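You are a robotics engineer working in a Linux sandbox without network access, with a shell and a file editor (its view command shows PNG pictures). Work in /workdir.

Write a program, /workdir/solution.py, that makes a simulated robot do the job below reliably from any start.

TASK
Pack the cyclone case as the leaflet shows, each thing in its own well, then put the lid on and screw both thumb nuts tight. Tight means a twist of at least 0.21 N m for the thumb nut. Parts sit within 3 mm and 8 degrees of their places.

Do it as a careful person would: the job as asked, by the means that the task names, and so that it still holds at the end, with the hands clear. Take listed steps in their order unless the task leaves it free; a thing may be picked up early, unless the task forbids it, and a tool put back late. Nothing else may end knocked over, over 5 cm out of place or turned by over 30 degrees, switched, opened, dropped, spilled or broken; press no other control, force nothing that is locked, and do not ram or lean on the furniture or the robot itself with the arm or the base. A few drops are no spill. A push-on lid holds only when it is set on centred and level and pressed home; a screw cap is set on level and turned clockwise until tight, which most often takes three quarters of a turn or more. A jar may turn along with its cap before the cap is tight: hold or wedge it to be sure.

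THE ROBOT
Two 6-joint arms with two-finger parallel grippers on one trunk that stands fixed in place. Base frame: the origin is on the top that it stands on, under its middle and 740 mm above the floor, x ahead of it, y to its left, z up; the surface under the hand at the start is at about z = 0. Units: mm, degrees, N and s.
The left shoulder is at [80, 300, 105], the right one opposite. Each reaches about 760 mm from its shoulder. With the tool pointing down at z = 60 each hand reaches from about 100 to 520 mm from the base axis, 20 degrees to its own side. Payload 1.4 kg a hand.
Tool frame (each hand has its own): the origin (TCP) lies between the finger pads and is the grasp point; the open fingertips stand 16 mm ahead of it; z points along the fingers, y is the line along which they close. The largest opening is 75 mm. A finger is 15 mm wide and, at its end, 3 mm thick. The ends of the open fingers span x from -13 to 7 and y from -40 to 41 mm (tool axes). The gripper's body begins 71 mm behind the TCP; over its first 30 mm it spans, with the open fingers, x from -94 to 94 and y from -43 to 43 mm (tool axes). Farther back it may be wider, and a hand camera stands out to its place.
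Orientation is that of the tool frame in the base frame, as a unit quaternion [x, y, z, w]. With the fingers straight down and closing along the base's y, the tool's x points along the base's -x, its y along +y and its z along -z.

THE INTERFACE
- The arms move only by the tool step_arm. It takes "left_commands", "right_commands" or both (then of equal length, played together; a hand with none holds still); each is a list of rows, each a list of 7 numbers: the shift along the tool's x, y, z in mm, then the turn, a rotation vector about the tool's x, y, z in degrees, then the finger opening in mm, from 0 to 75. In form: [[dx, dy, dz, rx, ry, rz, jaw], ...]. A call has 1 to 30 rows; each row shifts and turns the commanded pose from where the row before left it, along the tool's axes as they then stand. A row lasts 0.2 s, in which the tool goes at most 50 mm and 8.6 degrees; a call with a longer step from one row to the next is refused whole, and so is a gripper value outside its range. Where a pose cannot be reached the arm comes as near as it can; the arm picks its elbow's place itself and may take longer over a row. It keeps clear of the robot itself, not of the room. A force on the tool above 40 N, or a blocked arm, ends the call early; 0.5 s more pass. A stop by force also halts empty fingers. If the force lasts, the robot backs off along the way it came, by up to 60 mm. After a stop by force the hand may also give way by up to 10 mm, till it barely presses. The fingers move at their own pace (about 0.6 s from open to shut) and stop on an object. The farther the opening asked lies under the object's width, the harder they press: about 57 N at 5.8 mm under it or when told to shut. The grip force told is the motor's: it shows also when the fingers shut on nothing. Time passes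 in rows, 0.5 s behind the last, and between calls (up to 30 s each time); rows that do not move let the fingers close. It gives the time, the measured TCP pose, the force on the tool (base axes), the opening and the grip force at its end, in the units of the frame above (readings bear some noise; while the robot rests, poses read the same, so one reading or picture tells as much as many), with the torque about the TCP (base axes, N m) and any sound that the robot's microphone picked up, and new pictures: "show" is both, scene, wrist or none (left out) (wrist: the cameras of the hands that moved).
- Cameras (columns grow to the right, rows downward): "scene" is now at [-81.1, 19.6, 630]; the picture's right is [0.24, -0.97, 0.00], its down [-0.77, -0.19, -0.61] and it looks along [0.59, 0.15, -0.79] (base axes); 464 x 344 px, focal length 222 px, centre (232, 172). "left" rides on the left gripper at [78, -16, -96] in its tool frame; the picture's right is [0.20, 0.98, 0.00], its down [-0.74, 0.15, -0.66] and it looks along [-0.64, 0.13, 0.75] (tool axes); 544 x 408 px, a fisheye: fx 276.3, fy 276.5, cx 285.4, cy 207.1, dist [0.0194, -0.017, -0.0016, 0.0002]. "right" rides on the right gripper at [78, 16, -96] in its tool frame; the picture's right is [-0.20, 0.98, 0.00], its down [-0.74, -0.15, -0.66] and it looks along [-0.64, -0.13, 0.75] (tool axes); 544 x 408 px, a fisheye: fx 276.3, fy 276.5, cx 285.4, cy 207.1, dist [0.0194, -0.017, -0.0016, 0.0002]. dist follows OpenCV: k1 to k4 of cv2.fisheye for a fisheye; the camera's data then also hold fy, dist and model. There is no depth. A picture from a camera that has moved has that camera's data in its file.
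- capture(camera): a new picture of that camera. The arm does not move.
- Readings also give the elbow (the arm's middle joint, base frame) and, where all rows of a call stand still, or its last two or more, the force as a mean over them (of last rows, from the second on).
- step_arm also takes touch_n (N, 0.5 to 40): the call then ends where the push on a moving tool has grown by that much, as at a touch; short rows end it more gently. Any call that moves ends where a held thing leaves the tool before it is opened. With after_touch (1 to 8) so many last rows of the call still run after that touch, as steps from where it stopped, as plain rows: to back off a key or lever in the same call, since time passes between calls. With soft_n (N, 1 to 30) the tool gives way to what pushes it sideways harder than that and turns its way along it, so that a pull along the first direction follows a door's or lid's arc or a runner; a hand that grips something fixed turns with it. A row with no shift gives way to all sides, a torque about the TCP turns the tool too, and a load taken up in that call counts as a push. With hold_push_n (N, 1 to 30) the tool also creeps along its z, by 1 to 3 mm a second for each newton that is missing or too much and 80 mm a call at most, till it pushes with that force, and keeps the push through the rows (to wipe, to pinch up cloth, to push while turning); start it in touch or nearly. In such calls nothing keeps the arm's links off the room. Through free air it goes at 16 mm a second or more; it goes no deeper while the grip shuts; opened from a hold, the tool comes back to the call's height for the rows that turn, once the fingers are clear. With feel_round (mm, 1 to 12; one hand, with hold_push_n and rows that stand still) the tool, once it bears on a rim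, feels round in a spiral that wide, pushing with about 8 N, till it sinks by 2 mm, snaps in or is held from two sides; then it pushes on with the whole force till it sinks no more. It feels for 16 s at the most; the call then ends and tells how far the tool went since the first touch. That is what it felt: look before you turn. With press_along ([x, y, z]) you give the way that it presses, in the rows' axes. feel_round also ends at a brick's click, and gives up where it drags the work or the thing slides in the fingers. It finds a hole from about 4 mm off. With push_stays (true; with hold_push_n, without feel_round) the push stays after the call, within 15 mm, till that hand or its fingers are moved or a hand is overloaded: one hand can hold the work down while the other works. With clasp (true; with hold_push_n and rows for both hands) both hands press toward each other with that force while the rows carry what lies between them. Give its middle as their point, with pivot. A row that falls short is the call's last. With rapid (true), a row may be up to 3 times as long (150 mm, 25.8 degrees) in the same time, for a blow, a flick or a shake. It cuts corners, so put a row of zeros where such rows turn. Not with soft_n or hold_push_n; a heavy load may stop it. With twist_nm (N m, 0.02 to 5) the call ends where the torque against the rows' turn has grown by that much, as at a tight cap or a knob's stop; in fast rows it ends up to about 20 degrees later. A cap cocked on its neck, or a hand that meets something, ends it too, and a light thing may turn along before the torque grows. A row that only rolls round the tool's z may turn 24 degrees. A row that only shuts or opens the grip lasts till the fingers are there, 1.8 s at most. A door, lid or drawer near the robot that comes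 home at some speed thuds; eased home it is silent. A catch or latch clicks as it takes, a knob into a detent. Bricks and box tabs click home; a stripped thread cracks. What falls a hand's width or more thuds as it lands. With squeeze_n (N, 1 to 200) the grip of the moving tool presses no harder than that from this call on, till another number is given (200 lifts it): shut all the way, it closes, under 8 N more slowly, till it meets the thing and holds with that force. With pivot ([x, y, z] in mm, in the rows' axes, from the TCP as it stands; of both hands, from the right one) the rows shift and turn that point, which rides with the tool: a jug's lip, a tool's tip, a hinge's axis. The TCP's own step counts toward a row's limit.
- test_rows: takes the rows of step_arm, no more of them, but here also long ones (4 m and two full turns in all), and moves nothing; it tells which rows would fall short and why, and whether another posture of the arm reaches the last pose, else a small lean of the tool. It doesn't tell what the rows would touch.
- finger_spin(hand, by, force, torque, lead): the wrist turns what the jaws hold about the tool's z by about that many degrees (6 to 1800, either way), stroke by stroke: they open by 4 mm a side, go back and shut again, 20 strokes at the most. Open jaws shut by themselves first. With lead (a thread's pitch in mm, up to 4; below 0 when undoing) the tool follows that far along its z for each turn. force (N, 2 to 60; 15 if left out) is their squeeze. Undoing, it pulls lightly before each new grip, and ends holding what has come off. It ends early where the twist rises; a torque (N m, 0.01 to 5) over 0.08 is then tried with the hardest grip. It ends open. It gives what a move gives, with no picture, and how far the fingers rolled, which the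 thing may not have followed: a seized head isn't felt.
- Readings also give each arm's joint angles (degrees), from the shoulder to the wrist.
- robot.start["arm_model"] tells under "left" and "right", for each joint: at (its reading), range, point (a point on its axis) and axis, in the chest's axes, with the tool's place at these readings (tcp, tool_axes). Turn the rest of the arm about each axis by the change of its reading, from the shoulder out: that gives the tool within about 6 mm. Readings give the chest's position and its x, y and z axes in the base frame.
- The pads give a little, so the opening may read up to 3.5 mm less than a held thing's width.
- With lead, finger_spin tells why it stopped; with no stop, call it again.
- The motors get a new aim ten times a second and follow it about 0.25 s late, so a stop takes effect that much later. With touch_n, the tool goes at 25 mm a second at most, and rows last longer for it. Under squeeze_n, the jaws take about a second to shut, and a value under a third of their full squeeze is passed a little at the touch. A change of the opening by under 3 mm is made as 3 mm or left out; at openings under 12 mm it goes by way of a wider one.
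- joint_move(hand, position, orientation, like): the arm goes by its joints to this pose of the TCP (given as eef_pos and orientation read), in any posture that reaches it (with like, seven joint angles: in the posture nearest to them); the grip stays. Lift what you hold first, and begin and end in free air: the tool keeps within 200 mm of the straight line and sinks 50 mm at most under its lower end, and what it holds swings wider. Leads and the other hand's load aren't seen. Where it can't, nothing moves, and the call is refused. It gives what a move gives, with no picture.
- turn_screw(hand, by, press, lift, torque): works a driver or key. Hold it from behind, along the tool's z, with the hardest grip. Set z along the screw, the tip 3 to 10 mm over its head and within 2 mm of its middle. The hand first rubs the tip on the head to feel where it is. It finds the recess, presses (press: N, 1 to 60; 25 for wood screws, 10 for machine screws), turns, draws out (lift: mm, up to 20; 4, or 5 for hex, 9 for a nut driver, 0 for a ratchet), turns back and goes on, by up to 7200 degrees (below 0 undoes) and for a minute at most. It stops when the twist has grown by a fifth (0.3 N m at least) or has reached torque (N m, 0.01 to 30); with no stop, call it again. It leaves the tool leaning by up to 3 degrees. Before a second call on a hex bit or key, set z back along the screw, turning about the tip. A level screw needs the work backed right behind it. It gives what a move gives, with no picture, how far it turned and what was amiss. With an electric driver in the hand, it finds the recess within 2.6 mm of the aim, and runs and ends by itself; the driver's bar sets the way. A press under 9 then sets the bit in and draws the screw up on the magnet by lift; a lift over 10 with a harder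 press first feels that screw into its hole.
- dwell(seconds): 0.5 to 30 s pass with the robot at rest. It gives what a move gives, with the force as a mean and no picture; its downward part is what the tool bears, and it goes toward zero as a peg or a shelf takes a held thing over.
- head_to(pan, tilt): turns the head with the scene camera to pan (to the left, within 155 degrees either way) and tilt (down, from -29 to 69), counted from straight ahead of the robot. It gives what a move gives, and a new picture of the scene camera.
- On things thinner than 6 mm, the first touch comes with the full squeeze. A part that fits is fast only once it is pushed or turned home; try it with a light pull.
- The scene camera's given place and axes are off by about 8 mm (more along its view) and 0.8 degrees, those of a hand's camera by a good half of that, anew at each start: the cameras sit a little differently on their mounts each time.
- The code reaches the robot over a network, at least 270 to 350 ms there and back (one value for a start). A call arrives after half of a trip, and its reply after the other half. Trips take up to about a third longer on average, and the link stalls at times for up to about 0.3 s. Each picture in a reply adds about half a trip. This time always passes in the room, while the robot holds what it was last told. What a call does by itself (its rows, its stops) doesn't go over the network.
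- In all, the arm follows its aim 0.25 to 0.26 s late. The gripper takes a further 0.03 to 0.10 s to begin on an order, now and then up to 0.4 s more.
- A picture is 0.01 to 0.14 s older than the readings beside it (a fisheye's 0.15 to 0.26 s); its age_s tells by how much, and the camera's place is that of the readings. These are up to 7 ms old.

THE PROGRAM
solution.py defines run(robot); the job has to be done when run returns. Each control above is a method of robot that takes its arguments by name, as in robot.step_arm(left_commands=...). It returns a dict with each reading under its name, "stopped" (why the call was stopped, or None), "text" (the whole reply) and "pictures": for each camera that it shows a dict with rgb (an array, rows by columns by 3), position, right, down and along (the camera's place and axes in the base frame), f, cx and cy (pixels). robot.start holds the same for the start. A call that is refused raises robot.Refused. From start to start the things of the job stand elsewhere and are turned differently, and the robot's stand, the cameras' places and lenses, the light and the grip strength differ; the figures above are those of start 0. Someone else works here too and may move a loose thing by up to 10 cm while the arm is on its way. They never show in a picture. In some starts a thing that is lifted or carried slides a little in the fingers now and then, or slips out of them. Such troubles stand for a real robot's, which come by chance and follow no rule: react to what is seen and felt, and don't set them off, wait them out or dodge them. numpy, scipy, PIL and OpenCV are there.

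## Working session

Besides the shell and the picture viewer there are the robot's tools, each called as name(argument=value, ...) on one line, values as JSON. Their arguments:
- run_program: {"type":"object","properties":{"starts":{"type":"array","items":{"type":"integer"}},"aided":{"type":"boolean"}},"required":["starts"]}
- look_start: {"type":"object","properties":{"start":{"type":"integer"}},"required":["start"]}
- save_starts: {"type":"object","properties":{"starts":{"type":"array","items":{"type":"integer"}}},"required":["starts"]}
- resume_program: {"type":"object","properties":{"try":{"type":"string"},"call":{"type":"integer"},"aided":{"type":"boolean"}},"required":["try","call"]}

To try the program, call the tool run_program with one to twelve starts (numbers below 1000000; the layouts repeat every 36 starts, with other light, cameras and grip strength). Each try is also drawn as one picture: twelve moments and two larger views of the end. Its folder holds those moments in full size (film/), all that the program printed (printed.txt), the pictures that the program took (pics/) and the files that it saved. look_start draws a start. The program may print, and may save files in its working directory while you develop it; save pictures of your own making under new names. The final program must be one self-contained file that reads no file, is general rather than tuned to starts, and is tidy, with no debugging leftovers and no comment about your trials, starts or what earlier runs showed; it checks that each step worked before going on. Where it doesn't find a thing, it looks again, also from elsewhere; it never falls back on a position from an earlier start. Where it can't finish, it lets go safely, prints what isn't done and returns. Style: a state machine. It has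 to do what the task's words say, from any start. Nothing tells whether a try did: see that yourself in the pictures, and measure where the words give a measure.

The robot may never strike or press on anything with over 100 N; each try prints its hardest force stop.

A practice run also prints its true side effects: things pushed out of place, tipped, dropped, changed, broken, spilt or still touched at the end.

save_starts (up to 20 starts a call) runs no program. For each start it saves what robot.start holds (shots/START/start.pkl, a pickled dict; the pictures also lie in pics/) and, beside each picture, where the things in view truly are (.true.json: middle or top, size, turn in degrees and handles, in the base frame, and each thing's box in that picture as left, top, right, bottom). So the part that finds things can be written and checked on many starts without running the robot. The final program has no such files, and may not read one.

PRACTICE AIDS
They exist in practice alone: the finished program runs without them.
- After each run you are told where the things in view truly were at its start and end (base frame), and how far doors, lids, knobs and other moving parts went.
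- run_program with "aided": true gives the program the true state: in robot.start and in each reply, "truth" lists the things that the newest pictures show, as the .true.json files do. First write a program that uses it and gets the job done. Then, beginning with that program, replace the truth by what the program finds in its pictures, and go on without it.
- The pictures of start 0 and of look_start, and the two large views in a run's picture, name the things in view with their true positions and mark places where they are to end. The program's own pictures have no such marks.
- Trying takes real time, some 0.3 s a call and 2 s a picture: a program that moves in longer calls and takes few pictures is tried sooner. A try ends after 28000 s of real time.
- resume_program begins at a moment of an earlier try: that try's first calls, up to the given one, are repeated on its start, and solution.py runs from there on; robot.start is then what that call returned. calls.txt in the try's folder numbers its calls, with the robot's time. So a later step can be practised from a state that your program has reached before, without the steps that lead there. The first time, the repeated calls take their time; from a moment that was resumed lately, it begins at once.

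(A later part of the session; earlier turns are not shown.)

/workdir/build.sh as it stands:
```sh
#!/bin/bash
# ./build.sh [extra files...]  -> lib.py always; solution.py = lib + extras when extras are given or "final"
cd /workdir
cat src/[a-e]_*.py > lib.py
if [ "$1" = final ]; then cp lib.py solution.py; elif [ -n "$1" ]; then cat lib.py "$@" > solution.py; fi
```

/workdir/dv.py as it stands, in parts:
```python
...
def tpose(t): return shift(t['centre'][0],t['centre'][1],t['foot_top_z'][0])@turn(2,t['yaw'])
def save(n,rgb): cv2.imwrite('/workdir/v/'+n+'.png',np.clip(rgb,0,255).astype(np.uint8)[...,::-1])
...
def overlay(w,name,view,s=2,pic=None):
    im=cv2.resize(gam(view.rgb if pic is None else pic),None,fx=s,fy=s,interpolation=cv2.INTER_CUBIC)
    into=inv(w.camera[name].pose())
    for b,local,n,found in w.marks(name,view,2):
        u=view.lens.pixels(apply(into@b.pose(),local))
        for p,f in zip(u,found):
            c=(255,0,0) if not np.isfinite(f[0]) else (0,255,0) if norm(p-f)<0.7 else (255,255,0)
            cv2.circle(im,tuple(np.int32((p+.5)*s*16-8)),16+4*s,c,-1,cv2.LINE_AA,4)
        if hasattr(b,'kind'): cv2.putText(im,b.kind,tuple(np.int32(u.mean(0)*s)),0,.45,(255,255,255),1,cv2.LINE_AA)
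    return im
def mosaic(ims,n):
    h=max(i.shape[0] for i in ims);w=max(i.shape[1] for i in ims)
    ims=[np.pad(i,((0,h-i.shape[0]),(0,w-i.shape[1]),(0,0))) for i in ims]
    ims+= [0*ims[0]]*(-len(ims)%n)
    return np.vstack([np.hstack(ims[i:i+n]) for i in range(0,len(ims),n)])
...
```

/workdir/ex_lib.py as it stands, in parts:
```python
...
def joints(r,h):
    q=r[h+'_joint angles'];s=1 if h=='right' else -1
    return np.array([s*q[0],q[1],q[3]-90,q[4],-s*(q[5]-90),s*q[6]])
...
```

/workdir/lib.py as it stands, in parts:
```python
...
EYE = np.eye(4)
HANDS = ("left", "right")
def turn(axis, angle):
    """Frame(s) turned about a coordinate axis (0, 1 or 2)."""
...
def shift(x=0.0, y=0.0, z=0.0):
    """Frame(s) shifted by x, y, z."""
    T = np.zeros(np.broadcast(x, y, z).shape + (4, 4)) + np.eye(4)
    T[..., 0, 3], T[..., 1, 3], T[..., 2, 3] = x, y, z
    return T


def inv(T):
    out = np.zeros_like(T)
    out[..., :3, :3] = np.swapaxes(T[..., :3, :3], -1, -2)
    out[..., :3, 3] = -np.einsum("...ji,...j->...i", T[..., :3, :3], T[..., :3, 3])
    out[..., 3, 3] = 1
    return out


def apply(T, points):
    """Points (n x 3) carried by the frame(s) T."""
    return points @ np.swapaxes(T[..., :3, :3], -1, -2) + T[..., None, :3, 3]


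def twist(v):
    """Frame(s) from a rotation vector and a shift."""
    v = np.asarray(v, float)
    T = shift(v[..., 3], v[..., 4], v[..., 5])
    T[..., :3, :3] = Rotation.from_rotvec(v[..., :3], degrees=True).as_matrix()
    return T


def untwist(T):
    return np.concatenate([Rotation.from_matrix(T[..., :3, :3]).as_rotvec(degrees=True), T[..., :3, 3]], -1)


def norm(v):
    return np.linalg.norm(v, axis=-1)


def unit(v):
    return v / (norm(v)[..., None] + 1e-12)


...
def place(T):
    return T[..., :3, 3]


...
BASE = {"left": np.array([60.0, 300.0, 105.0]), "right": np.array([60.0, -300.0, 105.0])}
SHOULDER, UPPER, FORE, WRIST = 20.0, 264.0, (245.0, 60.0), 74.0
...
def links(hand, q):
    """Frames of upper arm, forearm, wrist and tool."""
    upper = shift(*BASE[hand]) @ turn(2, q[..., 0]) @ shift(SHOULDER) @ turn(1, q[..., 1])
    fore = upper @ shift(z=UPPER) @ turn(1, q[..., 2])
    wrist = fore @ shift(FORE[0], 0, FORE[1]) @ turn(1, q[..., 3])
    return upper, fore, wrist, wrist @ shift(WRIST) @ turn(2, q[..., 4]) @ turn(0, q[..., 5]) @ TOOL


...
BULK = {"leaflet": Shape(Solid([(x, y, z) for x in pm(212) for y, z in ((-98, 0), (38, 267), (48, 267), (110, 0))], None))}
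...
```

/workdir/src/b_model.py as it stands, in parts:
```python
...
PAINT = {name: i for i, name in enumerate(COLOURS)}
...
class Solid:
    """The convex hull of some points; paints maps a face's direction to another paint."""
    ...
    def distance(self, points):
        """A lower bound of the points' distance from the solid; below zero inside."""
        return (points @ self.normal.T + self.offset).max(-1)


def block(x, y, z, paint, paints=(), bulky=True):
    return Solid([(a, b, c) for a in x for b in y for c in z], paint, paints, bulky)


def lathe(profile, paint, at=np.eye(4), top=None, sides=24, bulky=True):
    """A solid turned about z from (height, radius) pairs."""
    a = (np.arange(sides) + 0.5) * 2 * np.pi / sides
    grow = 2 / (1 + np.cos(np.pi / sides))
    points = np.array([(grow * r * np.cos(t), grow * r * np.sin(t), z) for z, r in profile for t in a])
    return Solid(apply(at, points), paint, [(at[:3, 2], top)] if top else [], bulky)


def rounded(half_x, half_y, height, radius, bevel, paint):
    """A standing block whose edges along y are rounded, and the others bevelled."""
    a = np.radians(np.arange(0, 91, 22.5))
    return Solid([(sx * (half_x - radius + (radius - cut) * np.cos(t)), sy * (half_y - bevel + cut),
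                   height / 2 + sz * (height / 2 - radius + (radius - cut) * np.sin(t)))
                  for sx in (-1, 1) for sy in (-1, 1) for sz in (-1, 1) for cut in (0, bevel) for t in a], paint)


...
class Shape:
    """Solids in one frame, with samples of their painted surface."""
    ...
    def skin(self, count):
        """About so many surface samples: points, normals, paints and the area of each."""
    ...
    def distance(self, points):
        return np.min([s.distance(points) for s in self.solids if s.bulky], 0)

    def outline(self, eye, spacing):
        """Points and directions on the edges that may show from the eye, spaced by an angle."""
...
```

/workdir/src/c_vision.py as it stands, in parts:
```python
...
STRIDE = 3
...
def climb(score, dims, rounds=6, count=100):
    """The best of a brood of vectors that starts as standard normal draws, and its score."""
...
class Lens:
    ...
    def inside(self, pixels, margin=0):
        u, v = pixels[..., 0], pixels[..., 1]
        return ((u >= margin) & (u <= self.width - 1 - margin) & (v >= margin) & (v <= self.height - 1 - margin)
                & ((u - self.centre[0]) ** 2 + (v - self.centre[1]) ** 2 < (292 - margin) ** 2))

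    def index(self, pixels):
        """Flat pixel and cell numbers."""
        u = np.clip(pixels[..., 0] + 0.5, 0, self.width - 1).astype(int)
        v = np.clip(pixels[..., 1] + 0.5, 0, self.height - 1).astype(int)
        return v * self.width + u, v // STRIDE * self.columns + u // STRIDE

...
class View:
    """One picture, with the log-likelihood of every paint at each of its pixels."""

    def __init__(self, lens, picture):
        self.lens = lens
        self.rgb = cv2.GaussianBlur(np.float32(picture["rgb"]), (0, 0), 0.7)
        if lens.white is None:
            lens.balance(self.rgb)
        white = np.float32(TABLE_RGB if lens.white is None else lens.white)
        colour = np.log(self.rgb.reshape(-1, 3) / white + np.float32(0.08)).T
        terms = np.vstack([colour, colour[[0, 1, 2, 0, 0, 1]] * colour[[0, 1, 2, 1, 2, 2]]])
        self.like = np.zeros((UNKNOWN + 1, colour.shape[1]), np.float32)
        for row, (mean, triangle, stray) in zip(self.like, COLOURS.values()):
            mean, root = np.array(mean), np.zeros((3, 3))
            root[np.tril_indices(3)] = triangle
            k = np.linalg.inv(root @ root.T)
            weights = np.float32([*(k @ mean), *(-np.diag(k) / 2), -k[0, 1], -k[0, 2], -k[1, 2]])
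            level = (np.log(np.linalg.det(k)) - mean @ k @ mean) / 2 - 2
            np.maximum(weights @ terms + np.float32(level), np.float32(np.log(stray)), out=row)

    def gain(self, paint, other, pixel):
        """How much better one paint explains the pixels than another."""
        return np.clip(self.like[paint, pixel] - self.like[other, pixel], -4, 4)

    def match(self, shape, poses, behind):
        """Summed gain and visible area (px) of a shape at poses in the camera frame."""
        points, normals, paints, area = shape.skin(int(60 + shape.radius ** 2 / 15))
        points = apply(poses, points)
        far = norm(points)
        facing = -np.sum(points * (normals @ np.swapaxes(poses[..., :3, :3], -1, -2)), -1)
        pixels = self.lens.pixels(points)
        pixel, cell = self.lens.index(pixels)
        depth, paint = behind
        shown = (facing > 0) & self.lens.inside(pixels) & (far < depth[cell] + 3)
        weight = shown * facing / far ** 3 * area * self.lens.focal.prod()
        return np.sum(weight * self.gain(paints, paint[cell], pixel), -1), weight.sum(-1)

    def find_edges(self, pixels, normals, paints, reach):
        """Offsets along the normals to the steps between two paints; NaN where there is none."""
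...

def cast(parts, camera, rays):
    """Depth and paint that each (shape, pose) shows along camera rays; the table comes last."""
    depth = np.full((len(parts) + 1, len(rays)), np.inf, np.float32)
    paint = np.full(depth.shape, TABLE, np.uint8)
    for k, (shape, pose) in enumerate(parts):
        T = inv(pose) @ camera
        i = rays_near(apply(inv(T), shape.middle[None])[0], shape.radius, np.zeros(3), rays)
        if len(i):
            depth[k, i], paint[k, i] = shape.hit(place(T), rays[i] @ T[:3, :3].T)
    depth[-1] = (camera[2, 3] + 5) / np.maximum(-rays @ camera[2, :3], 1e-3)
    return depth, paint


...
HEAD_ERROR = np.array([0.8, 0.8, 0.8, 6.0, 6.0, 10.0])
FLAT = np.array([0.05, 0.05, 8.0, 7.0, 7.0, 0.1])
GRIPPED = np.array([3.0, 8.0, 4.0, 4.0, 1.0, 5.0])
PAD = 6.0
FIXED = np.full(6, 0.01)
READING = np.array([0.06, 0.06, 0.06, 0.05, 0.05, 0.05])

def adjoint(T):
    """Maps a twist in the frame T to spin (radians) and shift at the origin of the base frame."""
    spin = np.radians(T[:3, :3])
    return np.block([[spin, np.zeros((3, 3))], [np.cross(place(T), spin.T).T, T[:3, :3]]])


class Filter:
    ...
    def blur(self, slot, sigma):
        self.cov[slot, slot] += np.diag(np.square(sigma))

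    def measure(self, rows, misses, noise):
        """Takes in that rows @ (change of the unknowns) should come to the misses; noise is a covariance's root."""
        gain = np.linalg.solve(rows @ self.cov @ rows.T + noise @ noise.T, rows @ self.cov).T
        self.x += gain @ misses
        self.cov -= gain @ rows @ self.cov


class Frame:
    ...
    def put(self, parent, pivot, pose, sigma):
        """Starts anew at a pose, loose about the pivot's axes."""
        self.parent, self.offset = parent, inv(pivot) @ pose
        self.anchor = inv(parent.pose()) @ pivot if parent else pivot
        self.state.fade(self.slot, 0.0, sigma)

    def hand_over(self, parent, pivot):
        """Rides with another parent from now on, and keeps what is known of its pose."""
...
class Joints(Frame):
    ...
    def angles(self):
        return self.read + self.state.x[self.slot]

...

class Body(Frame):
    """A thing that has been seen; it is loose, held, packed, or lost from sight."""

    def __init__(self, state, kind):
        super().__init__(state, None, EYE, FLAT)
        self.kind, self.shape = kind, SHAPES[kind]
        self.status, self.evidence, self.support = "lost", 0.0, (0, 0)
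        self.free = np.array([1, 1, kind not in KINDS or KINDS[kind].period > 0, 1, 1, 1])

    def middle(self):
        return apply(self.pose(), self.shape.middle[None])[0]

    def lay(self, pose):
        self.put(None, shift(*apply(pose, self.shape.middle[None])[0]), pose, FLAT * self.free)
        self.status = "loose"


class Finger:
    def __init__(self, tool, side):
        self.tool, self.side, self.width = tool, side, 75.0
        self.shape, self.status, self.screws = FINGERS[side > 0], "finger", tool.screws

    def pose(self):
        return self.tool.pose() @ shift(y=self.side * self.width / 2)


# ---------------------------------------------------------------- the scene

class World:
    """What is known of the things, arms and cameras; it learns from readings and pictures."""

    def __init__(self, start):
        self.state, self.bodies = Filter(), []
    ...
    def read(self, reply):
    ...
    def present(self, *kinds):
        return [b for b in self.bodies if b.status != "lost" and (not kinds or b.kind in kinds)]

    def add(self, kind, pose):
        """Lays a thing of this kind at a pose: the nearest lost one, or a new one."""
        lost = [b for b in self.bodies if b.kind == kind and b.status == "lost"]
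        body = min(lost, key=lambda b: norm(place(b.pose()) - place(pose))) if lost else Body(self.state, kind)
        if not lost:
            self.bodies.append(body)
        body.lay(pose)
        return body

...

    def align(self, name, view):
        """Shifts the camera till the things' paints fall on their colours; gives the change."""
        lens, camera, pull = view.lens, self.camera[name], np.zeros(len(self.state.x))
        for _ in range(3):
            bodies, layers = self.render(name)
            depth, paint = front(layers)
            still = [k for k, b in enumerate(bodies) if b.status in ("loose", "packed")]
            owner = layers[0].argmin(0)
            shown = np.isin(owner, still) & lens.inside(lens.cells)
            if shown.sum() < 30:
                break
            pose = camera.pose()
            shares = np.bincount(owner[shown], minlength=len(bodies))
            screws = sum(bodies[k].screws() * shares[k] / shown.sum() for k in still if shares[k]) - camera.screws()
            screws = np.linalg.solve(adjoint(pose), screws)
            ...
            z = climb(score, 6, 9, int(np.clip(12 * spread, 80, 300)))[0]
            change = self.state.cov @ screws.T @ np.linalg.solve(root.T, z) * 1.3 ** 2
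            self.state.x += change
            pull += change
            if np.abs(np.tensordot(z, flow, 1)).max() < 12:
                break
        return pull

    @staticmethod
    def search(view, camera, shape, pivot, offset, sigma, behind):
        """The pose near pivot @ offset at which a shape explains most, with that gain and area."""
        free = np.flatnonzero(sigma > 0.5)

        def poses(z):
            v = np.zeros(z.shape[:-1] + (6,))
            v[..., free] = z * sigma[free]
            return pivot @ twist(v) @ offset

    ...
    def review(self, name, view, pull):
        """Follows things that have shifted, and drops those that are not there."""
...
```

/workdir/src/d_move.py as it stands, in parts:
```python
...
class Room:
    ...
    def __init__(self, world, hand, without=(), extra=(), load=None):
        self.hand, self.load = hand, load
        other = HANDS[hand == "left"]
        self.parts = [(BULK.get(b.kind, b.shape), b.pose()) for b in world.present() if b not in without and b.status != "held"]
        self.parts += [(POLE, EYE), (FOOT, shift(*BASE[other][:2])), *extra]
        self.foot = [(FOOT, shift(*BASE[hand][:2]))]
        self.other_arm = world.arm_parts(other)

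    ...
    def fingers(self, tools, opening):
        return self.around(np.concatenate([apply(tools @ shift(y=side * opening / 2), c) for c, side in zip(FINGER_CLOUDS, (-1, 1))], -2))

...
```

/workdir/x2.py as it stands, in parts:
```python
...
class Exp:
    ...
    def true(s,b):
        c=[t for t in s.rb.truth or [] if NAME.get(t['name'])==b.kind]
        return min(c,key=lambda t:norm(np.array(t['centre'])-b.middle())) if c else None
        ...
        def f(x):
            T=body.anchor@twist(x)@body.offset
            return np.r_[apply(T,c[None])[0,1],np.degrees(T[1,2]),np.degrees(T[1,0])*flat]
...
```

View /workdir/v/o.png

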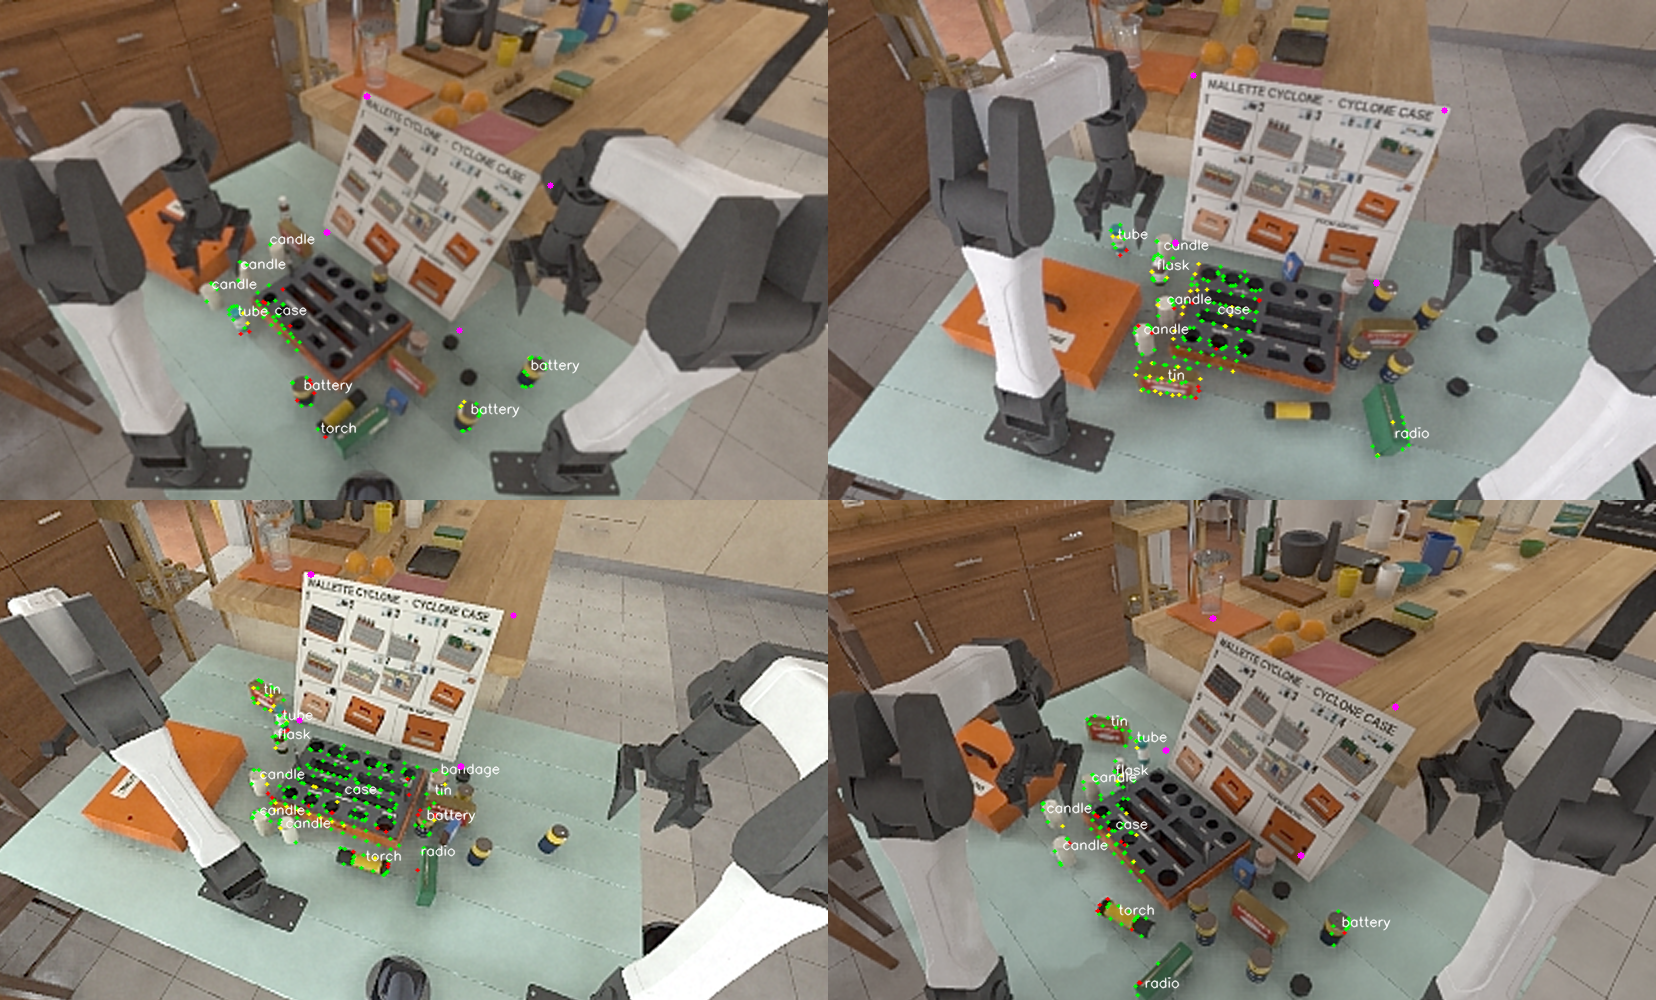

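```bash
cd /workdir && python - <<'E'
import pickle
D=pickle.load(open('track.pkl','rb'))
for d in D: d['bodies']=[b for b in d['bodies'] if b[0]!='leaflet' or 0]
pickle.dump(D,open('track.pkl','wb'))
E
time python fitp.py "(3,2,2)" | cut -c1-2600
```

```text
0 case 93% 0.51 battery 92% 0.62 flask 84% 0.58 radio 93% 0.87 torch 80% 0.47 tin 89% 0.60 candle 88% 0.70 matchbox 83% 0.73 bandage 78% 0.75 f0 76% 0.30 f1 82% 0.31 tube 88% 0.63 lid 85% 0.31 nut 99% 1.17 bias [-0.14  0.  ]
1 case 93% 0.23 battery 92% 0.34 flask 84% 0.28 radio 93% 0.39 torch 80% 0.26 tin 88% 0.40 candle 87% 0.33 matchbox 82% 0.32 bandage 75% 0.41 f0 75% 0.31 f1 81% 0.31 tube 89% 0.34 lid 85% 0.21 nut 95% 0.94 bias [-0.17  0.  ]
2 case 93% 0.22 battery 92% 0.33 flask 84% 0.28 radio 93% 0.37 torch 80% 0.26 tin 88% 0.39 candle 87% 0.32 matchbox 82% 0.29 bandage 77% 0.39 f0 75% 0.30 f1 83% 0.31 tube 89% 0.30 lid 85% 0.20 nut 93% 0.76 bias [-0.18  0.  ]
foam=39.97, tray=32.22, foamx=135.27, foamy=95.30, studr=5.33, bx=-112.05, bp=44.02, y0=71.04, y1=20.98, y2=-25.03, y3=-71.02, rb=17.18, tx=62.99, rt=12.72, fx=107.00, rf=14.73, cx=-106.96, cp=47.00, rc=15.67, dx=102.06, rd=18.70, rx=-58.01, ra=48.77, rw=14.73, lx=56.04, la=50.79, lw=15.78, s1=-55.98, s2=56.07, sa=51.77, sw=12.76, mx=43.07, ma=19.27, mw=8.76, lid=54.94, hx=44.44, hy=6.51, hc=-0.19, hz=75.53?, htop=84.59, labx=85.00, laby0=-73.69, laby1=-39.34, hole=5.28, holex=122.38, holey=-0.05, leafy=-97.09?, lean=28.20?, leafh=300.08?, bat1=40.80, bat2=58.01, tub1=21.62, tub2=52.69, fl1=14.50, fl2=36.20, fl3=42.50, fl4=50.81, fln=8.39, flc=8.43, canh=56.69, ban1=16.01, ban2=38.08, ban3=52.53, nutr=15.63, nuth=19.57, radx=47.64, rady=13.33, radz=61.96, radr=3.61, antx=37.83, antr=1.12, anty=5.73, dial0=5.93, dial1=43.04, dial2=37.18, dial3=54.45, to1=-36.26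, to2=17.76, to3=25.87, tor1=12.49, tinr=12.50, tlx=43.00, tlz=23.04, matz=53.56, fx0=8.66?, fx1=-3.84?, fz0=13.25?, fz1=13.95?, ft0=2.77, fk=7.03, fkz=-12.14?, fs=24.61?, fsz=-54.31?, fxb=-65.23?, fzb=-69.22?, batb=0.91, bat3=58.59, batt=0.11, tubb=6.75, tubt=0.12, flb=0.87, flt=0.13, canb=2.20, cant=0.25, banb=3.12, bant=0.21, nutt=0.06, radb=1.65, tob=0.27, tot=0.65, tinb=0.34, studh=83.20, studt=3.87, trayb=4.62
mounts [[-0.25 -0.57  0.07  0.02 -5.34 -0.5 ]
 [ 0.57 -0.56 -0.07  0.02 -3.62  3.51]
 [-0.19 -0.19 -0.18 -0.69 -0.12  0.2 ]
 [-0.04 -0.6   0.46  2.43 -3.9  -0.66]
 [-0.23  0.8  -0.09 -3.99  2.78  5.45]
 [ 0.44  0.39 -0.31  0.4  -0.07 -5.03]
 [-0.09  0.49 -0.47 -0.72 -2.06 -8.09]
 [ 0.07 -0.16 -0.28 -1.   -0.71  0.44]
 [-0.23  0.51 -0.17 -0.33  4.2  -0.69]
 [-0.29 -0.84 -0.37  0.72 -0.77  2.83]
 [ 0.11  0.9  -0.09 -1.5   0.85 -5.06]
 [ 0.05 -0.55  0.33  4.57 -0.53 -3.22]
 [-0.05  0.27 -0.07  3.45  3.73  2.41]
 [-0.36 -0.6   0.02 -2.31  4.54 -8.13]
 [-0.4   1.09  0.62 -3.74 -0.33  7.8 ]
 [-0.04  0.23 -0.1  -3.46 -0.74 -0.04]
 [ 0.02  0.2  -0.09 -4.11 -2.33  4.31]
 [ 0.35 -0.58  0.26  1.36 -0.67  4.7 ]
 [-0.23 -0.19 -0.06 -3.24  4.5  -0.96]
 [-1.09  0.55 -0.83 -5.45 -1.33  2.26]]
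real	0m35.805s
user	0m35.500s
sys	0m0.300s
```

```bash
cd /workdir && mkdir -p old && cp -r src old/src_ctx3 && cp src/b_zkit.py old/kit_params.py && cat > src/b_zkit.py <<'E'
# ---------------------------------------------------------------- the kit
# A thing's frame lies under its middle, x along its length, its front toward -y.

FLOOR, TRAY, FOAM, LID, STUD_X, STUD_TOP = 12.0, 32.0, 40.0, 55.0, 122.0, 102.0
PLAY_IN_WELL = 0.72
TORCH_AXIS = shift(z=14.5) @ turn(1, 90)
SHAPES = {
    "battery": Shape(lathe([(0, 15.6), (0.9, 16.5), (40.8, 16.5)], "navy"),
                     lathe([(40.8, 16.5), (58, 16.5)], "yellow"),
                     lathe([(58, 16.5), (58.8, 16.3)], "steel")),
    "tube": Shape(lathe([(0, 11), (1, 12), (21.6, 12)], "teal"),
                  lathe([(21.6, 12), (52.7, 12)], "white"),
                  lathe([(52.7, 12), (66, 12)], "teal")),
    "flask": Shape(lathe([(0, 13.1), (0.9, 14), (14.5, 14)], "black"),
                   lathe([(14.5, 14), (36.2, 14)], "white"),
                   lathe([(36.2, 14), (42.5, 14), (50.8, 8.4)], "brown"),
                   lathe([(50.8, 8.4), (65, 8.4)], "white")),
    "candle": Shape(lathe([(0, 13.8), (1.2, 15), (56.5, 15)], "wax")),
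    "bandage": Shape(lathe([(0, 16.2), (1.8, 18), (16, 18)], "pink"),
                     lathe([(16, 18), (38, 18)], "white"),
                     lathe([(38, 18), (52.4, 18)], "pink")),
    "radio": Shape(rounded(47.7, 13.5, 62, 3.6, 1.7, "green"),
                   block(pm(37.8), pm(1.1, 5.7), (62, 64), "steel", bulky=False),
                   block((6, 43), (-13.55, -13.5), (37.2, 54.5), "wax", bulky=False)),
    "torch": Shape(lathe([(-50, 14.5), (-36.3, 14.5)], "black", TORCH_AXIS),
                   lathe([(-36.3, 12.5), (17.8, 12.5)], "yellow", TORCH_AXIS),
                   lathe([(17.8, 12.5), (25.9, 14.5), (49.8, 14.5)], "black", TORCH_AXIS, top="steel")),
    "tin": Shape(rounded(51, 12, 60, 12.5, 0.3, "gold"),
                 block(pm(43), pm(12.05), pm(23, 30), "red", bulky=False)),
    "matchbox": Shape(block(pm(18.5), pm(8), (0, 53.8), "blue", [(X, "brown"), (-X, "brown")])),
    "nut": Shape(lathe([(0, 15.6), (19.5, 15.6)], "black")),
    "lid": Shape(block(pm(140), pm(100), (0, LID), "orange"),
                 block(pm(44.5), pm(6.5), (75.5, 84.6), "black"),
                 *[block(pm(6.5, x), pm(6.5), (LID, 75.5), "black") for x in pm(38)],
                 block(pm(85), (-73.7, -39.3), (LID, LID + 0.05), "white", bulky=False),
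                 *[lathe([(LID, 5.3), (LID + 0.05, 5.3)], "black", shift(x), sides=12, bulky=False) for x in pm(STUD_X)]),
    "leaflet": Shape(Solid(apply(shift(y=-97) @ turn(0, -28), block(pm(210), (0, 2), (0, 300), None).points), "print")),
}

# The leaflet's steps: kind, place in the case, and the height of its foot where it starts to fit.
Seat = namedtuple("Seat", "kind x y z mouth")
STEPS = [[Seat("battery", x, 71, FLOOR, FOAM) for x in (-112, -68, -24, 20)],
         [Seat("flask", 107, 71, FLOOR, FOAM), Seat("tube", 63, 71, FLOOR, FOAM)],
         [Seat("torch", 56, 21, 27, FOAM), Seat("radio", -58, 21, FLOOR, FOAM)],
         [Seat("tin", x, -25, FLOOR, FOAM) for x in pm(56)],
         [Seat("candle", x, -71, FLOOR, FOAM) for x in (-107, -60, -13)],
         [Seat("bandage", 102, -71, FLOOR, FOAM), Seat("matchbox", 43, -71, FLOOR, FOAM)],
         [Seat("lid", 0, 0, TRAY, STUD_TOP - LID + 3)],
         [Seat("nut", x, 0, TRAY + LID, STUD_TOP) for x in pm(STUD_X)]]
SEATS = [seat for step in STEPS for seat in step]
WELLS = [seat for seat in SEATS if seat.mouth == FOAM]

# period: the turn after which a thing looks the same (0 if round); telltale: the paint to look for;
# squeeze: the grip force; holds: x, z and width of the places to grip.
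Kind = namedtuple("Kind", "count period telltale squeeze holds")
KINDS = {
    "case": Kind(1, 360, "foam", 0, ()),
    "leaflet": Kind(1, 360, "print", 0, ()),
    "lid": Kind(1, 360, "orange", 55, [(0, 75, 13)]),
    "battery": Kind(4, 0, "navy", 40, [(0, 49, 33)]),
    "flask": Kind(1, 0, "brown", 35, [(0, 59, 17)]),
    "tube": Kind(1, 0, "teal", 30, [(0, 53, 24)]),
    "torch": Kind(1, 360, "yellow", 40, [(0, 19, 25), (-15, 19, 25)]),
    "radio": Kind(1, 360, "green", 45, [(0, 49, 28), (-20, 49, 28), (20, 49, 28)]),
    "tin": Kind(2, 180, "gold", 45, [(0, 49, 24), (-20, 49, 24), (20, 49, 24)]),
    "candle": Kind(3, 0, "wax", 30, [(0, 47, 30)]),
    "bandage": Kind(1, 0, "pink", 20, [(0, 45, 36)]),
    "matchbox": Kind(1, 180, "blue", 20, [(0, 45, 16)]),
    "nut": Kind(2, 0, "black", 30, [(0, 13, 31)]),
}


def well(seat):
    """The dark opening of a seat's well in the foam."""
    half = {"radio": (48, 14), "torch": (50, 15)}.get(seat.kind, SHAPES[seat.kind].high[:2]) + np.full(2, PLAY_IN_WELL)
    if KINDS[seat.kind].period:
        return block(pm(half[0], seat.x), pm(half[1], seat.y), (FOAM, FOAM + 0.05), "well", bulky=False)
    return lathe([(FOAM, half[0]), (FOAM + 0.05, half[0])], "well", shift(seat.x, seat.y), bulky=False)


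SHAPES["case"] = Shape(
    Solid([(x, y, z) for z, cut in ((0, 4.6), (4.6, 0), (TRAY, 0)) for x in pm(140 - cut) for y in pm(100 - cut)], "orange"),
    block(pm(135.3), pm(95.3), (TRAY, FOAM), "foam"),
    *map(well, WELLS),
    *[lathe([(low, r), (high, r)], "steel", shift(x), sides=12)
      for x in pm(STUD_X) for low, high, r in ((FOAM, 83, 5.3), (83, STUD_TOP, 3.9))])
LEAFLET_BULK = Shape(Solid([(x, y, z) for x in pm(212) for y, z in ((-98, 0), (38, 267), (48, 267), (110, 0))], None))
LEAFLET_PLACE = shift(y=275)


def rests(kind):
    """The ways in which a thing can lie still with its middle over the origin; upright comes first."""
    shape = SHAPES[kind]
    turns = [EYE]
    if kind not in ("case", "leaflet", "lid", "torch"):
        turns += [turn(1, 90)] if KINDS[kind].period == 0 else [turn(0, 90), turn(0, -90), turn(1, 90), turn(1, -90)]
    poses = [T @ shift(z=-shape.middle[2]) for T in turns]
    return [shift(z=-apply(T, shape.box)[:, 2].min()) @ T for T in poses]


# ---------------------------------------------------------------- the robot's body

def finger(side):
    """A finger in the tool frame, shut; side is the sign of y on which it stands."""
    tip, kink, root = (np.array([(8.2, 0, z), (8.2, front, z), (x, 0, z_back), (x, back, z_back)]) * (1, side, 1)
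                       for z, front, x, z_back, back in ((13.5, 2.8, -4.2, 14.2, 2.8), (-11.8, 7, -23.5, -11.8, 3.8),
                                                         (-53.9, 24.5, -54.5, -53.9, 12)))
    return Shape(Solid([*tip, *kink], "finger"), Solid([*kink, *root], "finger"),
                 block((-85, 10), (-2 * side, 29 * side), (-75, -51.9), None))


FINGERS = [finger(side) for side in (-1, 1)]
MOUNT = {hand: np.array([[0.2028 * s, -0.7385, -0.6431, 78.2], [0.9792, 0.153 * s, 0.1332 * s, -15.8 * s],
                         [0, -0.6567, 0.7541, -96.1], [0, 0, 0, 1]]) for hand, s in zip(HANDS, (1, -1))}
GRIPPER = Shape(block((-98, 12), pm(56), (-105, -58), None), lathe([(-215, 42), (-100, 42)], None, shift(-44), sides=8))
STALK = {hand: Shape(Solid([*apply(MOUNT[hand], block(pm(17), pm(17), (-32, -1), None).points),
                            *block((-20, -10), pm(9), (-135, -110), None).points], None)) for hand in HANDS}
UPPER_ARM = Shape(block(pm(48), pm(50), (-45, UPPER + 48), None))
FOREARM = Shape(Solid([(x, y, z) for x, zs in ((-48, (-48, 85)), (60, (-10, 100)), (290, (15, 105)))
                       for y in pm(50) for z in zs], None))
WRIST_BLOCK = Shape(block((-42, 112), pm(48), (-40, 82), None))
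FOOT = Shape(block(pm(42), pm(105), (0, 12), None), lathe([(0, 52), (130, 60)], None, sides=8))
POLE_FOOT = Shape(lathe([(0, 55), (45, 55)], None, sides=12))
POLE = Shape(*POLE_FOOT.solids, lathe([(0, 28), (560, 28)], None, sides=8))


E
python - <<'E'
p='/workdir/src/c_vision.py';s=open(p).read()
# ---- View: match gets a density, marks/pull/search/settle move in
s=s.replace('''    def match(self, shape, poses, behind):
        """Summed gain and visible area (px) of a shape at poses in the camera frame."""
        points, normals, paints, area = shape.skin(int(60 + shape.radius ** 2 / 15))
        points = apply(poses, points)
''','''    def match(self, shape, poses, behind, density=1):
        """Summed gain and visible area (px) of a shape at some poses."""
        points, normals, paints, area = shape.skin(density * int(60 + min(shape.radius ** 2 / 15, 900)))
        poses = inv(self.camera) @ poses
        points = apply(poses, points)
''')
s=s.replace('''    def __init__(self, lens, picture):
        self.lens = lens
''','''    def __init__(self, lens, picture, mount):
        self.lens, self.mount = lens, mount
''')
s=s.replace('''    def gain(self, paint, other, pixel):''','''    @property
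    def camera(self):
        return self.mount.pose()

    def gain(self, paint, other, pixel):''')
a=s.index('\n\ndef cast(')
s=s[:a]+'''
    def marks(self, parts, count, reach):
        """For the first so many parts: points on their visible edges, the normals, and where the picture has them."""
        lens, camera = self.lens, self.camera
        owner, local, points, ahead = [], [], [], []
        for k, (shape, pose) in enumerate(parts[:count]):
            T = inv(camera) @ pose
            p, along = shape.outline(place(inv(T)), np.clip(shape.radius / norm(place(T)) / 7, 3 / lens.focal[0], 6 / lens.focal[0]))
            owner, local = owner + [np.full(len(p), k)], local + [p]
            points, ahead = points + [apply(T, p)], ahead + [apply(T, p + 0.1 * along)]
        owner, local, points, ahead = (np.concatenate(a) for a in (owner, local, points, ahead))
        pixels = lens.pixels(points)
        normals = unit(lens.pixels(ahead) - pixels)[:, ::-1] * (1, -1)
        i = np.flatnonzero(lens.inside(pixels, reach + 4))
        probes = pixels[i, None] + normals[i, None] * np.array([-2.5, -1, 0, 1, 2.5])[:, None]
        depth, paint = (a.reshape(-1, 5) for a in front(cast(parts, camera, lens.rays(probes).reshape(-1, 3))))
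        clean = ((depth[:, 2] > norm(points[i]) - 0.5) & (paint[:, 1] != paint[:, 3])
                 & (paint[:, 0] == paint[:, 1]) & (paint[:, 3] == paint[:, 4]))
        i, paint = i[clean], paint[clean]
        offsets = self.find_edges(pixels[i], normals[i], paint[:, [1, 3]], reach) if len(i) else np.zeros(0)
        found = pixels[i] + normals[i] * offsets[:, None]
        return [(local[i][own], normals[i][own], found[own]) for k in range(count) for own in [owner[i] == k]]

    def tug(self, camera, pose, marks, reach):
        """Stiffness and force with which the marks draw a thing, and how many of them agree with it."""
        local, normals, found = (a[np.isfinite(marks[2][:, 0])] for a in marks)
        points = apply(pose, local)
        pixels = self.lens.pixels(apply(inv(camera), points + np.vstack([np.zeros(3), 0.01 * np.eye(3)])[:, None]))
        miss = np.sum((found - pixels[0]) * normals, 1)
        slope = np.sum((pixels[1:] - pixels[0]) * normals, 2).T / 0.01
        wrench = np.hstack([np.cross(points, slope), slope])
        weight = 1 / (1 + (miss / (0.3 * reach)) ** 2) / (0.5 ** 2 * max(1, len(miss) / 40))
        return wrench.T * weight @ wrench, wrench.T @ (weight * miss), np.exp(-miss ** 2 / 2).sum()

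    def rate(self, shape, pose, others, behind):
        camera = self.camera
        marks = self.marks([(shape, pose), *others], 1, 2)[0]
        return Fit(pose, *self.match(shape, pose, behind, 3), self.tug(camera, pose, marks, 2)[2], len(marks[0]))

    def search(self, shape, pivot, pose, sigma, behind):
        """The pose, loose about a pivot, at which a shape's paints explain most."""
        free, offset = np.flatnonzero(sigma > 0.5), inv(pivot) @ pose

        def poses(z):
            v = np.zeros(z.shape[:-1] + (6,))
            v[..., free] = z * sigma[free]
            return pivot @ twist(v) @ offset

        z, gain = climb(lambda z: self.match(shape, poses(z), behind)[0], len(free), 2 + len(free), 24 * len(free))
        return poses(z), gain

    def settle(self, shape, pivot, pose, sigma, others):
        """The pose, loose about a pivot, at which a shape's edges fit best."""
        camera, offset, v = self.camera, inv(pivot) @ pose, np.zeros(6)
        spring = 1 / (sigma + 1e-3) ** 2
        for reach in (5, 3):
            marks = self.marks([(shape, pose), *others], 1, reach)[0]
            for _ in range(3):
                stiffness, force, _ = self.tug(camera, pose, marks, reach)
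                screws = adjoint(pivot @ twist(v))
                v += np.linalg.solve(screws.T @ stiffness @ screws + np.diag(spring), screws.T @ force - spring * v)
                pose = pivot @ twist(v) @ offset
        return pose


class Fit(namedtuple("Fit", "pose gain area support marks")):
    """How a thing at a pose agrees with a picture: by colour over its area, and by edges at its marks."""

    @property
    def merit(self):
        return self.gain / 60 + self.support - 0.4 * self.marks

    @property
    def good(self):
        return self.gain > 1.2 * self.area and self.support > max(7, 0.55 * self.marks)
'''+s[a:]
s=s.replace('''FLAT = np.array([0.05, 0.05, 8.0, 7.0, 7.0, 0.1])
GRIPPED = np.array([3.0, 8.0, 4.0, 4.0, 1.0, 5.0])
PAD = 6.0
''','''FLAT = np.array([0.05, 0.05, 8.0, 7.0, 7.0, 0.1])
ASKEW = np.array([10.0, 10.0, 8.0, 7.0, 7.0, 9.0])
SLID = np.array([0.4, 10.0, 0.4, 4.0, 0.2, 4.0])
PAD = 6.0
''')
a=s.index('class Body(Frame)');b=s.index('class Finger')
s=s[:a]+'''class Body(Frame):
    """A thing that has been seen; it is loose, held, packed, or lost from sight."""

    def __init__(self, state, kind):
        super().__init__(state, None, EYE, FLAT)
        self.kind, self.shape, self.round = kind, SHAPES[kind], KINDS[kind].period == 0
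        self.status, self.slop, self.facing = "lost", FLAT, 0.0

    def middle(self):
        return apply(self.pose(), self.shape.middle[None])[0]

    def lay(self, pose, slop=FLAT):
        """Starts anew at a pose; slop tells in which ways it may lie otherwise."""
        self.status, self.slop = "loose", slop * (1, 1, not self.round or pose[2, 2] < 0.9, 1, 1, 1)
        self.put(None, shift(*apply(pose, self.shape.middle[None])[0]), pose, self.slop)


'''+s[b:]
a=s.index('    def add(self, kind, pose)')
b=s.index('    def align(self')
s=s[:a]+'''    def add(self, kind, pose, slop=FLAT):
        """Lays a thing of this kind at a pose: the nearest lost one, or a new one."""
        lost = [b for b in self.bodies if b.kind == kind and b.status == "lost"]
        body = min(lost, key=lambda b: norm(place(b.pose()) - place(pose))) if lost else Body(self.state, kind)
        if not lost:
            self.bodies.append(body)
        body.lay(pose, slop)
        body.facing = 0.0
        return body

    def grasp(self, hand, body):
        """The fingers have shut on a body, which centres and squares it between them."""
        pivot, pose = self.tool[hand].pose() @ shift(z=PAD), body.pose()
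        across = unit(np.cross(pivot[:3, 1], pose[:3, 2]))
        pivot[:3, :3] = np.c_[across, pivot[:3, 1], np.cross(across, pivot[:3, 1])]
        centre = apply(inv(pose), place(pivot)[None]) * (not body.round, 0, 1)
        body.hand_over(self.tool[hand], pivot)
        body.status, body.slop = "held", SLID
        self.state.blur(body.slot, np.array([3, 0.7, 0 if body.round else 5, 0.5, 5, 0.3]))
        poses = body.anchor @ twist(np.vstack([np.zeros(6), 0.01 * np.eye(6)])) @ body.offset
        misses = np.c_[apply(poses, centre)[:, 0, 1], np.degrees(poses[:, 1, [2, 0]]) * (1, not body.round)]
        rows = np.zeros((3, len(self.state.x)))
        rows[:, body.slot] = (misses[1:] - misses[0]).T / 0.01
        self.state.measure(rows, -misses[0], np.diag([0.4, 0.5, 0.5]))

    def touch(self, body, base, height):
        """A body's foot rests at a height on another body."""
        foot = place(body.pose())
        row = np.r_[np.cross(foot, Z), Z] @ (body.screws() - base.screws())
        self.state.measure(row[None], np.array([height - (foot - place(base.pose()))[2]]), np.array([[1.0]]))

    def arm_parts(self, hand):
        upper, fore, wrist, _ = links(hand, self.joints[hand].angles())
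        tool = self.tool[hand].pose()
        return [(UPPER_ARM, upper), (FOREARM, fore), (WRIST_BLOCK, wrist), (GRIPPER, tool), (STALK[hand], tool)]

    def scenery(self, name, first=None):
        """The bodies to compare with a camera's picture, and all parts that it may show, those first."""
        bodies = self.present() + self.fingers.get(name, [])
        first = bodies if first is None else first
        parts = [(b.shape, b.pose()) for b in first + [b for b in bodies if b not in first]]
        parts += [(POLE_FOOT if name == "scene" else POLE, EYE)]
        for hand in HANDS:
            parts += [(FOOT, shift(*BASE[hand][:2]))] + self.arm_parts(hand)[:4 if hand == name else 5]
            parts += [(f.shape, f.pose()) for f in self.fingers[hand] if hand != name]
        return first, parts

    def render(self, name):
        bodies, parts = self.scenery(name)
        return bodies, parts, cast(parts, self.camera[name].pose(), self.lens[name].grid)

    def observe(self, name, picture, kinds=(), fallen=()):
        """Learns from a picture; looks in it for new things of some kinds, and for fallen ones."""
        camera = self.camera[name]
        view = View(self.lens[name], picture, camera)
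        if name == "scene":
            camera.anchor = shift(*picture["position"])
            camera.anchor[:3, :3] = np.array([picture["right"], picture["down"], picture["along"]]).T
        pull = self.align(name, view)
        for body in self.review(name, view, ["held"]):
            pull[body.slot] = 0
        self.refine(name, view, None, pull)
        changed = self.review(name, view, ["loose", "packed"]) + self.detect(name, view, kinds, fallen)
        if changed:
            self.refine(name, view, changed, 0)
        return view

'''+s[b:]
s=s.replace('''            bodies, layers = self.render(name)
            depth, paint = front(layers)
            still''','''            bodies, _, layers = self.render(name)
            depth, paint = front(layers)
            still''')
a=s.index('    @staticmethod\n    def search(')
s=s[:a]+'''    def review(self, name, view, statuses):
        """Follows things that have shifted or face the other way, and drops those that are gone; lists the first."""
        if not any(b.status in statuses for b in self.bodies):
            return []
        bodies, parts, layers = self.render(name)
        changed = []
        for k, body in enumerate(bodies):
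            whole = np.isfinite(layers[0][k]).sum() * STRIDE ** 2
            if body.status not in statuses or whole < 200 or body.kind == "leaflet":
                continue
            behind, others = front(layers, k), parts[:k] + parts[k + 1:]
            old = best = view.rate(body.shape, body.pose(), others, behind)
            if old.area < max(200, 0.25 * whole):
                continue
            pivot = body.pivot() if body.status == "held" else shift(*body.middle())
            if old.support < 0.7 * old.marks or not old.good or body.status == "held":
                for pose in (old.pose, view.search(body.shape, pivot, old.pose, body.slop, behind)[0]):
                    new = view.rate(body.shape, view.settle(body.shape, pivot, pose, body.slop, others), others, behind)
                    if new.good and new.merit > max(best.merit, old.merit + 3 + 0.15 * old.marks):
                        best = new
            if KINDS[body.kind].period == 360 and body.status == "loose" and body.facing < 60 and best.pose[2, 2] > 0.9:
                pose = view.search(body.shape, pivot, best.pose @ turn(2, 180), body.slop / 2, behind)[0]
                new = view.rate(body.shape, view.settle(body.shape, pivot, pose, body.slop, others), others, behind)
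                body.facing += best.merit - new.merit
                best, body.facing = new if body.facing < 0 else best, abs(body.facing)
            if best is not old:
                body.put(body.parent, pivot, best.pose, body.slop)
                changed.append(body)
            elif old.gain < -0.3 * old.area and old.support < 0.35 * old.marks and body.status != "held":
                body.status = "lost"
        return changed

    def seeds(self, view, kind, behind, level):
        """Spots at a height where a kind's telltale paint shows and nothing known explains it."""
        lens, camera = view.lens, view.camera
        rays = lens.grid @ camera[:3, :3].T
        far = (camera[2, 3] - level) / np.maximum(-rays[:, 2], 1e-3)
        pixel, paint = lens.index(lens.cells)[0], PAINT[KINDS[kind].telltale]
        odd = (view.gain(paint, behind[1], pixel) > 2) & (view.like[paint, pixel] > 1) & lens.inside(lens.cells)
        odd &= (far > 0) & (far < np.minimum(behind[0] + 30, 1300))
        spots = (place(camera) + rays[odd] * far[odd, None])[:, :2]
        area = (far[odd] * STRIDE / lens.focal[0]) ** 2
        edges = np.arange(0, 901, 10), np.arange(-800, 801, 10)
        heap = cv2.GaussianBlur(np.histogram2d(*spots.T, edges, weights=area)[0], (0, 0), SHAPES[kind].radius / 25)
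        peaks = np.argwhere((heap == cv2.dilate(heap, np.ones((5, 5)))) & (heap > 8))
        peaks = sorted(peaks, key=lambda p: -heap[tuple(p)])[:KINDS[kind].count + 3]
        return [np.array([10 * i + 5, 10 * j - 795, level]) for i, j in peaks]

    def candidates(self, view, kind, fallen, behind):
        """Poses at which a kind's paints explain something, with the gain and the slop."""
        shape, period = SHAPES[kind], KINDS[kind].period
        for ground, slop in ((0, FLAT), (FOAM, ASKEW))[:1 + fallen]:
            for rest in rests(kind)[:None if fallen else 1]:
                spins = [0] if period == 0 and rest[2, 2] > 0.9 else range(0, 360, 60) if rest[2, 2] < 0.9 else range(0, period, 60)
                sigma = np.r_[slop[:2], 25.0 * (len(spins) > 1), np.full(2, 4 + shape.radius / 8), slop[5]]
                for seed in self.seeds(view, kind, behind, ground + apply(rest, shape.middle[None])[0, 2]):
                    if ground and not any(b.shape.distance(apply(inv(b.pose()), seed[None] * (1, 1, 0.1)))[0] < 10 for b in self.present("case")):
                        continue
                    starts = shift(*seed[:2], ground) @ turn(2, np.array(spins)) @ rest
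                    if norm(seed - place(view.camera)) < 22 * shape.radius and view.match(shape, starts, behind)[0].max() > -20:
                        yield (*max((view.search(shape, shift(*seed), pose, sigma, behind) for pose in starts), key=lambda r: r[1]), slop)

    def detect(self, name, view, kinds, fallen):
        """Adds the things that explain the most of what is still unexplained, best first; lists them."""
        if not kinds:
            return []
        _, parts, layers = self.render(name)
        behind = front(layers)
        open_view = np.full(len(behind[0]), np.inf), behind[1]
        fits, added = [], []
        for kind in kinds:
            shape = SHAPES[kind]
            for pose, gain, slop in self.candidates(view, kind, kind in fallen, behind):
                if gain > 100:
                    pose = view.settle(shape, shift(*apply(pose, shape.middle[None])[0]), pose, slop, parts)
                    fits.append((view.rate(shape, pose, parts, behind), kind, slop))
        for fit, kind, slop in sorted(fits, key=lambda f: -f[0].merit):
            shape = SHAPES[kind]
            fit = view.rate(shape, fit.pose, parts, behind) if added and fit.good else fit
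            middle = apply(fit.pose, shape.middle[None])
            if (fit.good and fit.area > 0.45 * view.match(shape, fit.pose, open_view)[1]
                    and view.lens.inside(view.lens.pixels(apply(inv(view.camera), middle)), 5)[0]
                    and min(other.distance(apply(inv(pose), middle))[0] for other, pose in parts) > 0
                    and len(self.present(kind)) < KINDS[kind].count + 2 * (shape.radius < 100)):
                added.append(self.add(kind, fit.pose, slop))
                _, parts, layers = self.render(name)
                behind = front(layers)
        return added

    def refine(self, name, view, bodies, pull):
        """Fits the edges of some bodies, or all, by an iterated Kalman update from a state pulled off its prior."""
        state, prior = self.state, self.state.x - pull
        for reach in (6, 3, 2):
            bodies, parts = self.scenery(name, bodies)
            if not bodies:
                return
            shown = [(b, m) for b, m in zip(bodies, view.marks(parts, len(bodies), reach)) if len(m[0])]
            for _ in range(2):
                info, push = np.zeros(state.cov.shape), np.zeros(len(prior))
                camera, moves = view.camera, view.mount.screws()
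                for body, marks in shown:
                    stiffness, force, _ = view.tug(camera, body.pose(), marks, reach)
                    screws = (body.screws() - moves) * TRUST.get(body.status, 1.0)
                    info += screws.T @ stiffness @ screws
                    push += screws.T @ force * TRUST.get(body.status, 1.0)
                system = np.eye(len(prior)) + state.cov @ info
                state.x = prior + np.linalg.solve(system, state.cov @ (push + info @ (state.x - prior)))
        cov = np.linalg.solve(system, state.cov)
        state.cov = (cov + cov.T) / 2


'''
s=s.replace('''# ---------------------------------------------------------------- the scene
''','''# ---------------------------------------------------------------- the scene

# What rides with a camera shows the same errors in each picture, so it counts for less.
TRUST = {"held": 0.5, "finger": 0.5}

''')
open(p,'w').write(s)
p='/workdir/src/d_move.py';s=open(p).read()
s=s.replace('(BULK.get(b.kind, b.shape), b.pose())','(LEAFLET_BULK if b.kind == "leaflet" else b.shape, b.pose())');open(p,'w').write(s)
p='/workdir/dv.py';s=open(p).read()
s=s.replace("    for b,local,n,found in w.marks(name,view,2):\n","    B,P=w.scenery(name)\n    for b,(local,n,found) in zip(B,view.marks(P,len(B),2) if B else []):\n        if not len(local): continue\n");open(p,'w').write(s)
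E
./build.sh; cat > tscene.py <<'E'
from dv import *
import sys
ims=[]
for n in sys.argv[1:] or sorted((n for n in os.listdir('shots') if os.path.exists(f'shots/{n}/start.pkl')),key=int):
    s=pickle.load(open(f'shots/{n}/start.pkl','rb'));w=World(s);t0=time.time()
    th=json.load(open(f'shots/{n}/pics/000_scene.true.json'))['things'];C=tpose(th[0])
    p=s['pictures']['scene'];v=w.observe('scene',p,['case','lid'])
    c=w.present('case');l=w.present('lid')
    print(n,'%.1fs'%(time.time()-t0),untwist(inv(C)@c[0].pose())[2:5].round() if c else 'NO CASE',untwist(inv(C)@l[0].pose())[2:5].round() if l else 'no lid',w.lens['scene'].white,flush=True)
    ims.append(overlay(w,'scene',v,1,p['rgb']))
save('o',mosaic(ims[:12],4))
E
python tscene.py 0 2 3 4 5 6 7 8 9 10 11 12
```

```text
0 0.3s [  0.  -5. -12.] no lid [ 97.4  115.87 111.39]
2 0.3s [ 0.  3. -2.] no lid [114.25 127.29 115.72]
3 0.0s NO CASE no lid [124.44 139.11 123.68]
4 0.0s NO CASE no lid [146.9  169.33 154.63]
5 0.3s [  0.  -7. -10.] no lid [112.09 123.61 112.28]
6 0.3s [ -0. -11.  -1.] no lid [122.5  143.71 135.51]
7 0.3s [-1. -3.  1.] no lid [ 98.26 110.55  99.4 ]
8 0.3s [-0.  4. -6.] no lid [121.97 136.31 126.59]
9 0.3s [ 0.  5. -8.] no lid [121.28 137.7  133.09]
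10 0.3s [  0.  -6. -10.] no lid [101.56 112.   104.12]
11 0.3s [  1. -10.  -6.] no lid [111.09 128.97 129.07]
12 0.0s NO CASE no lid [124.57 138.15 128.81]
```

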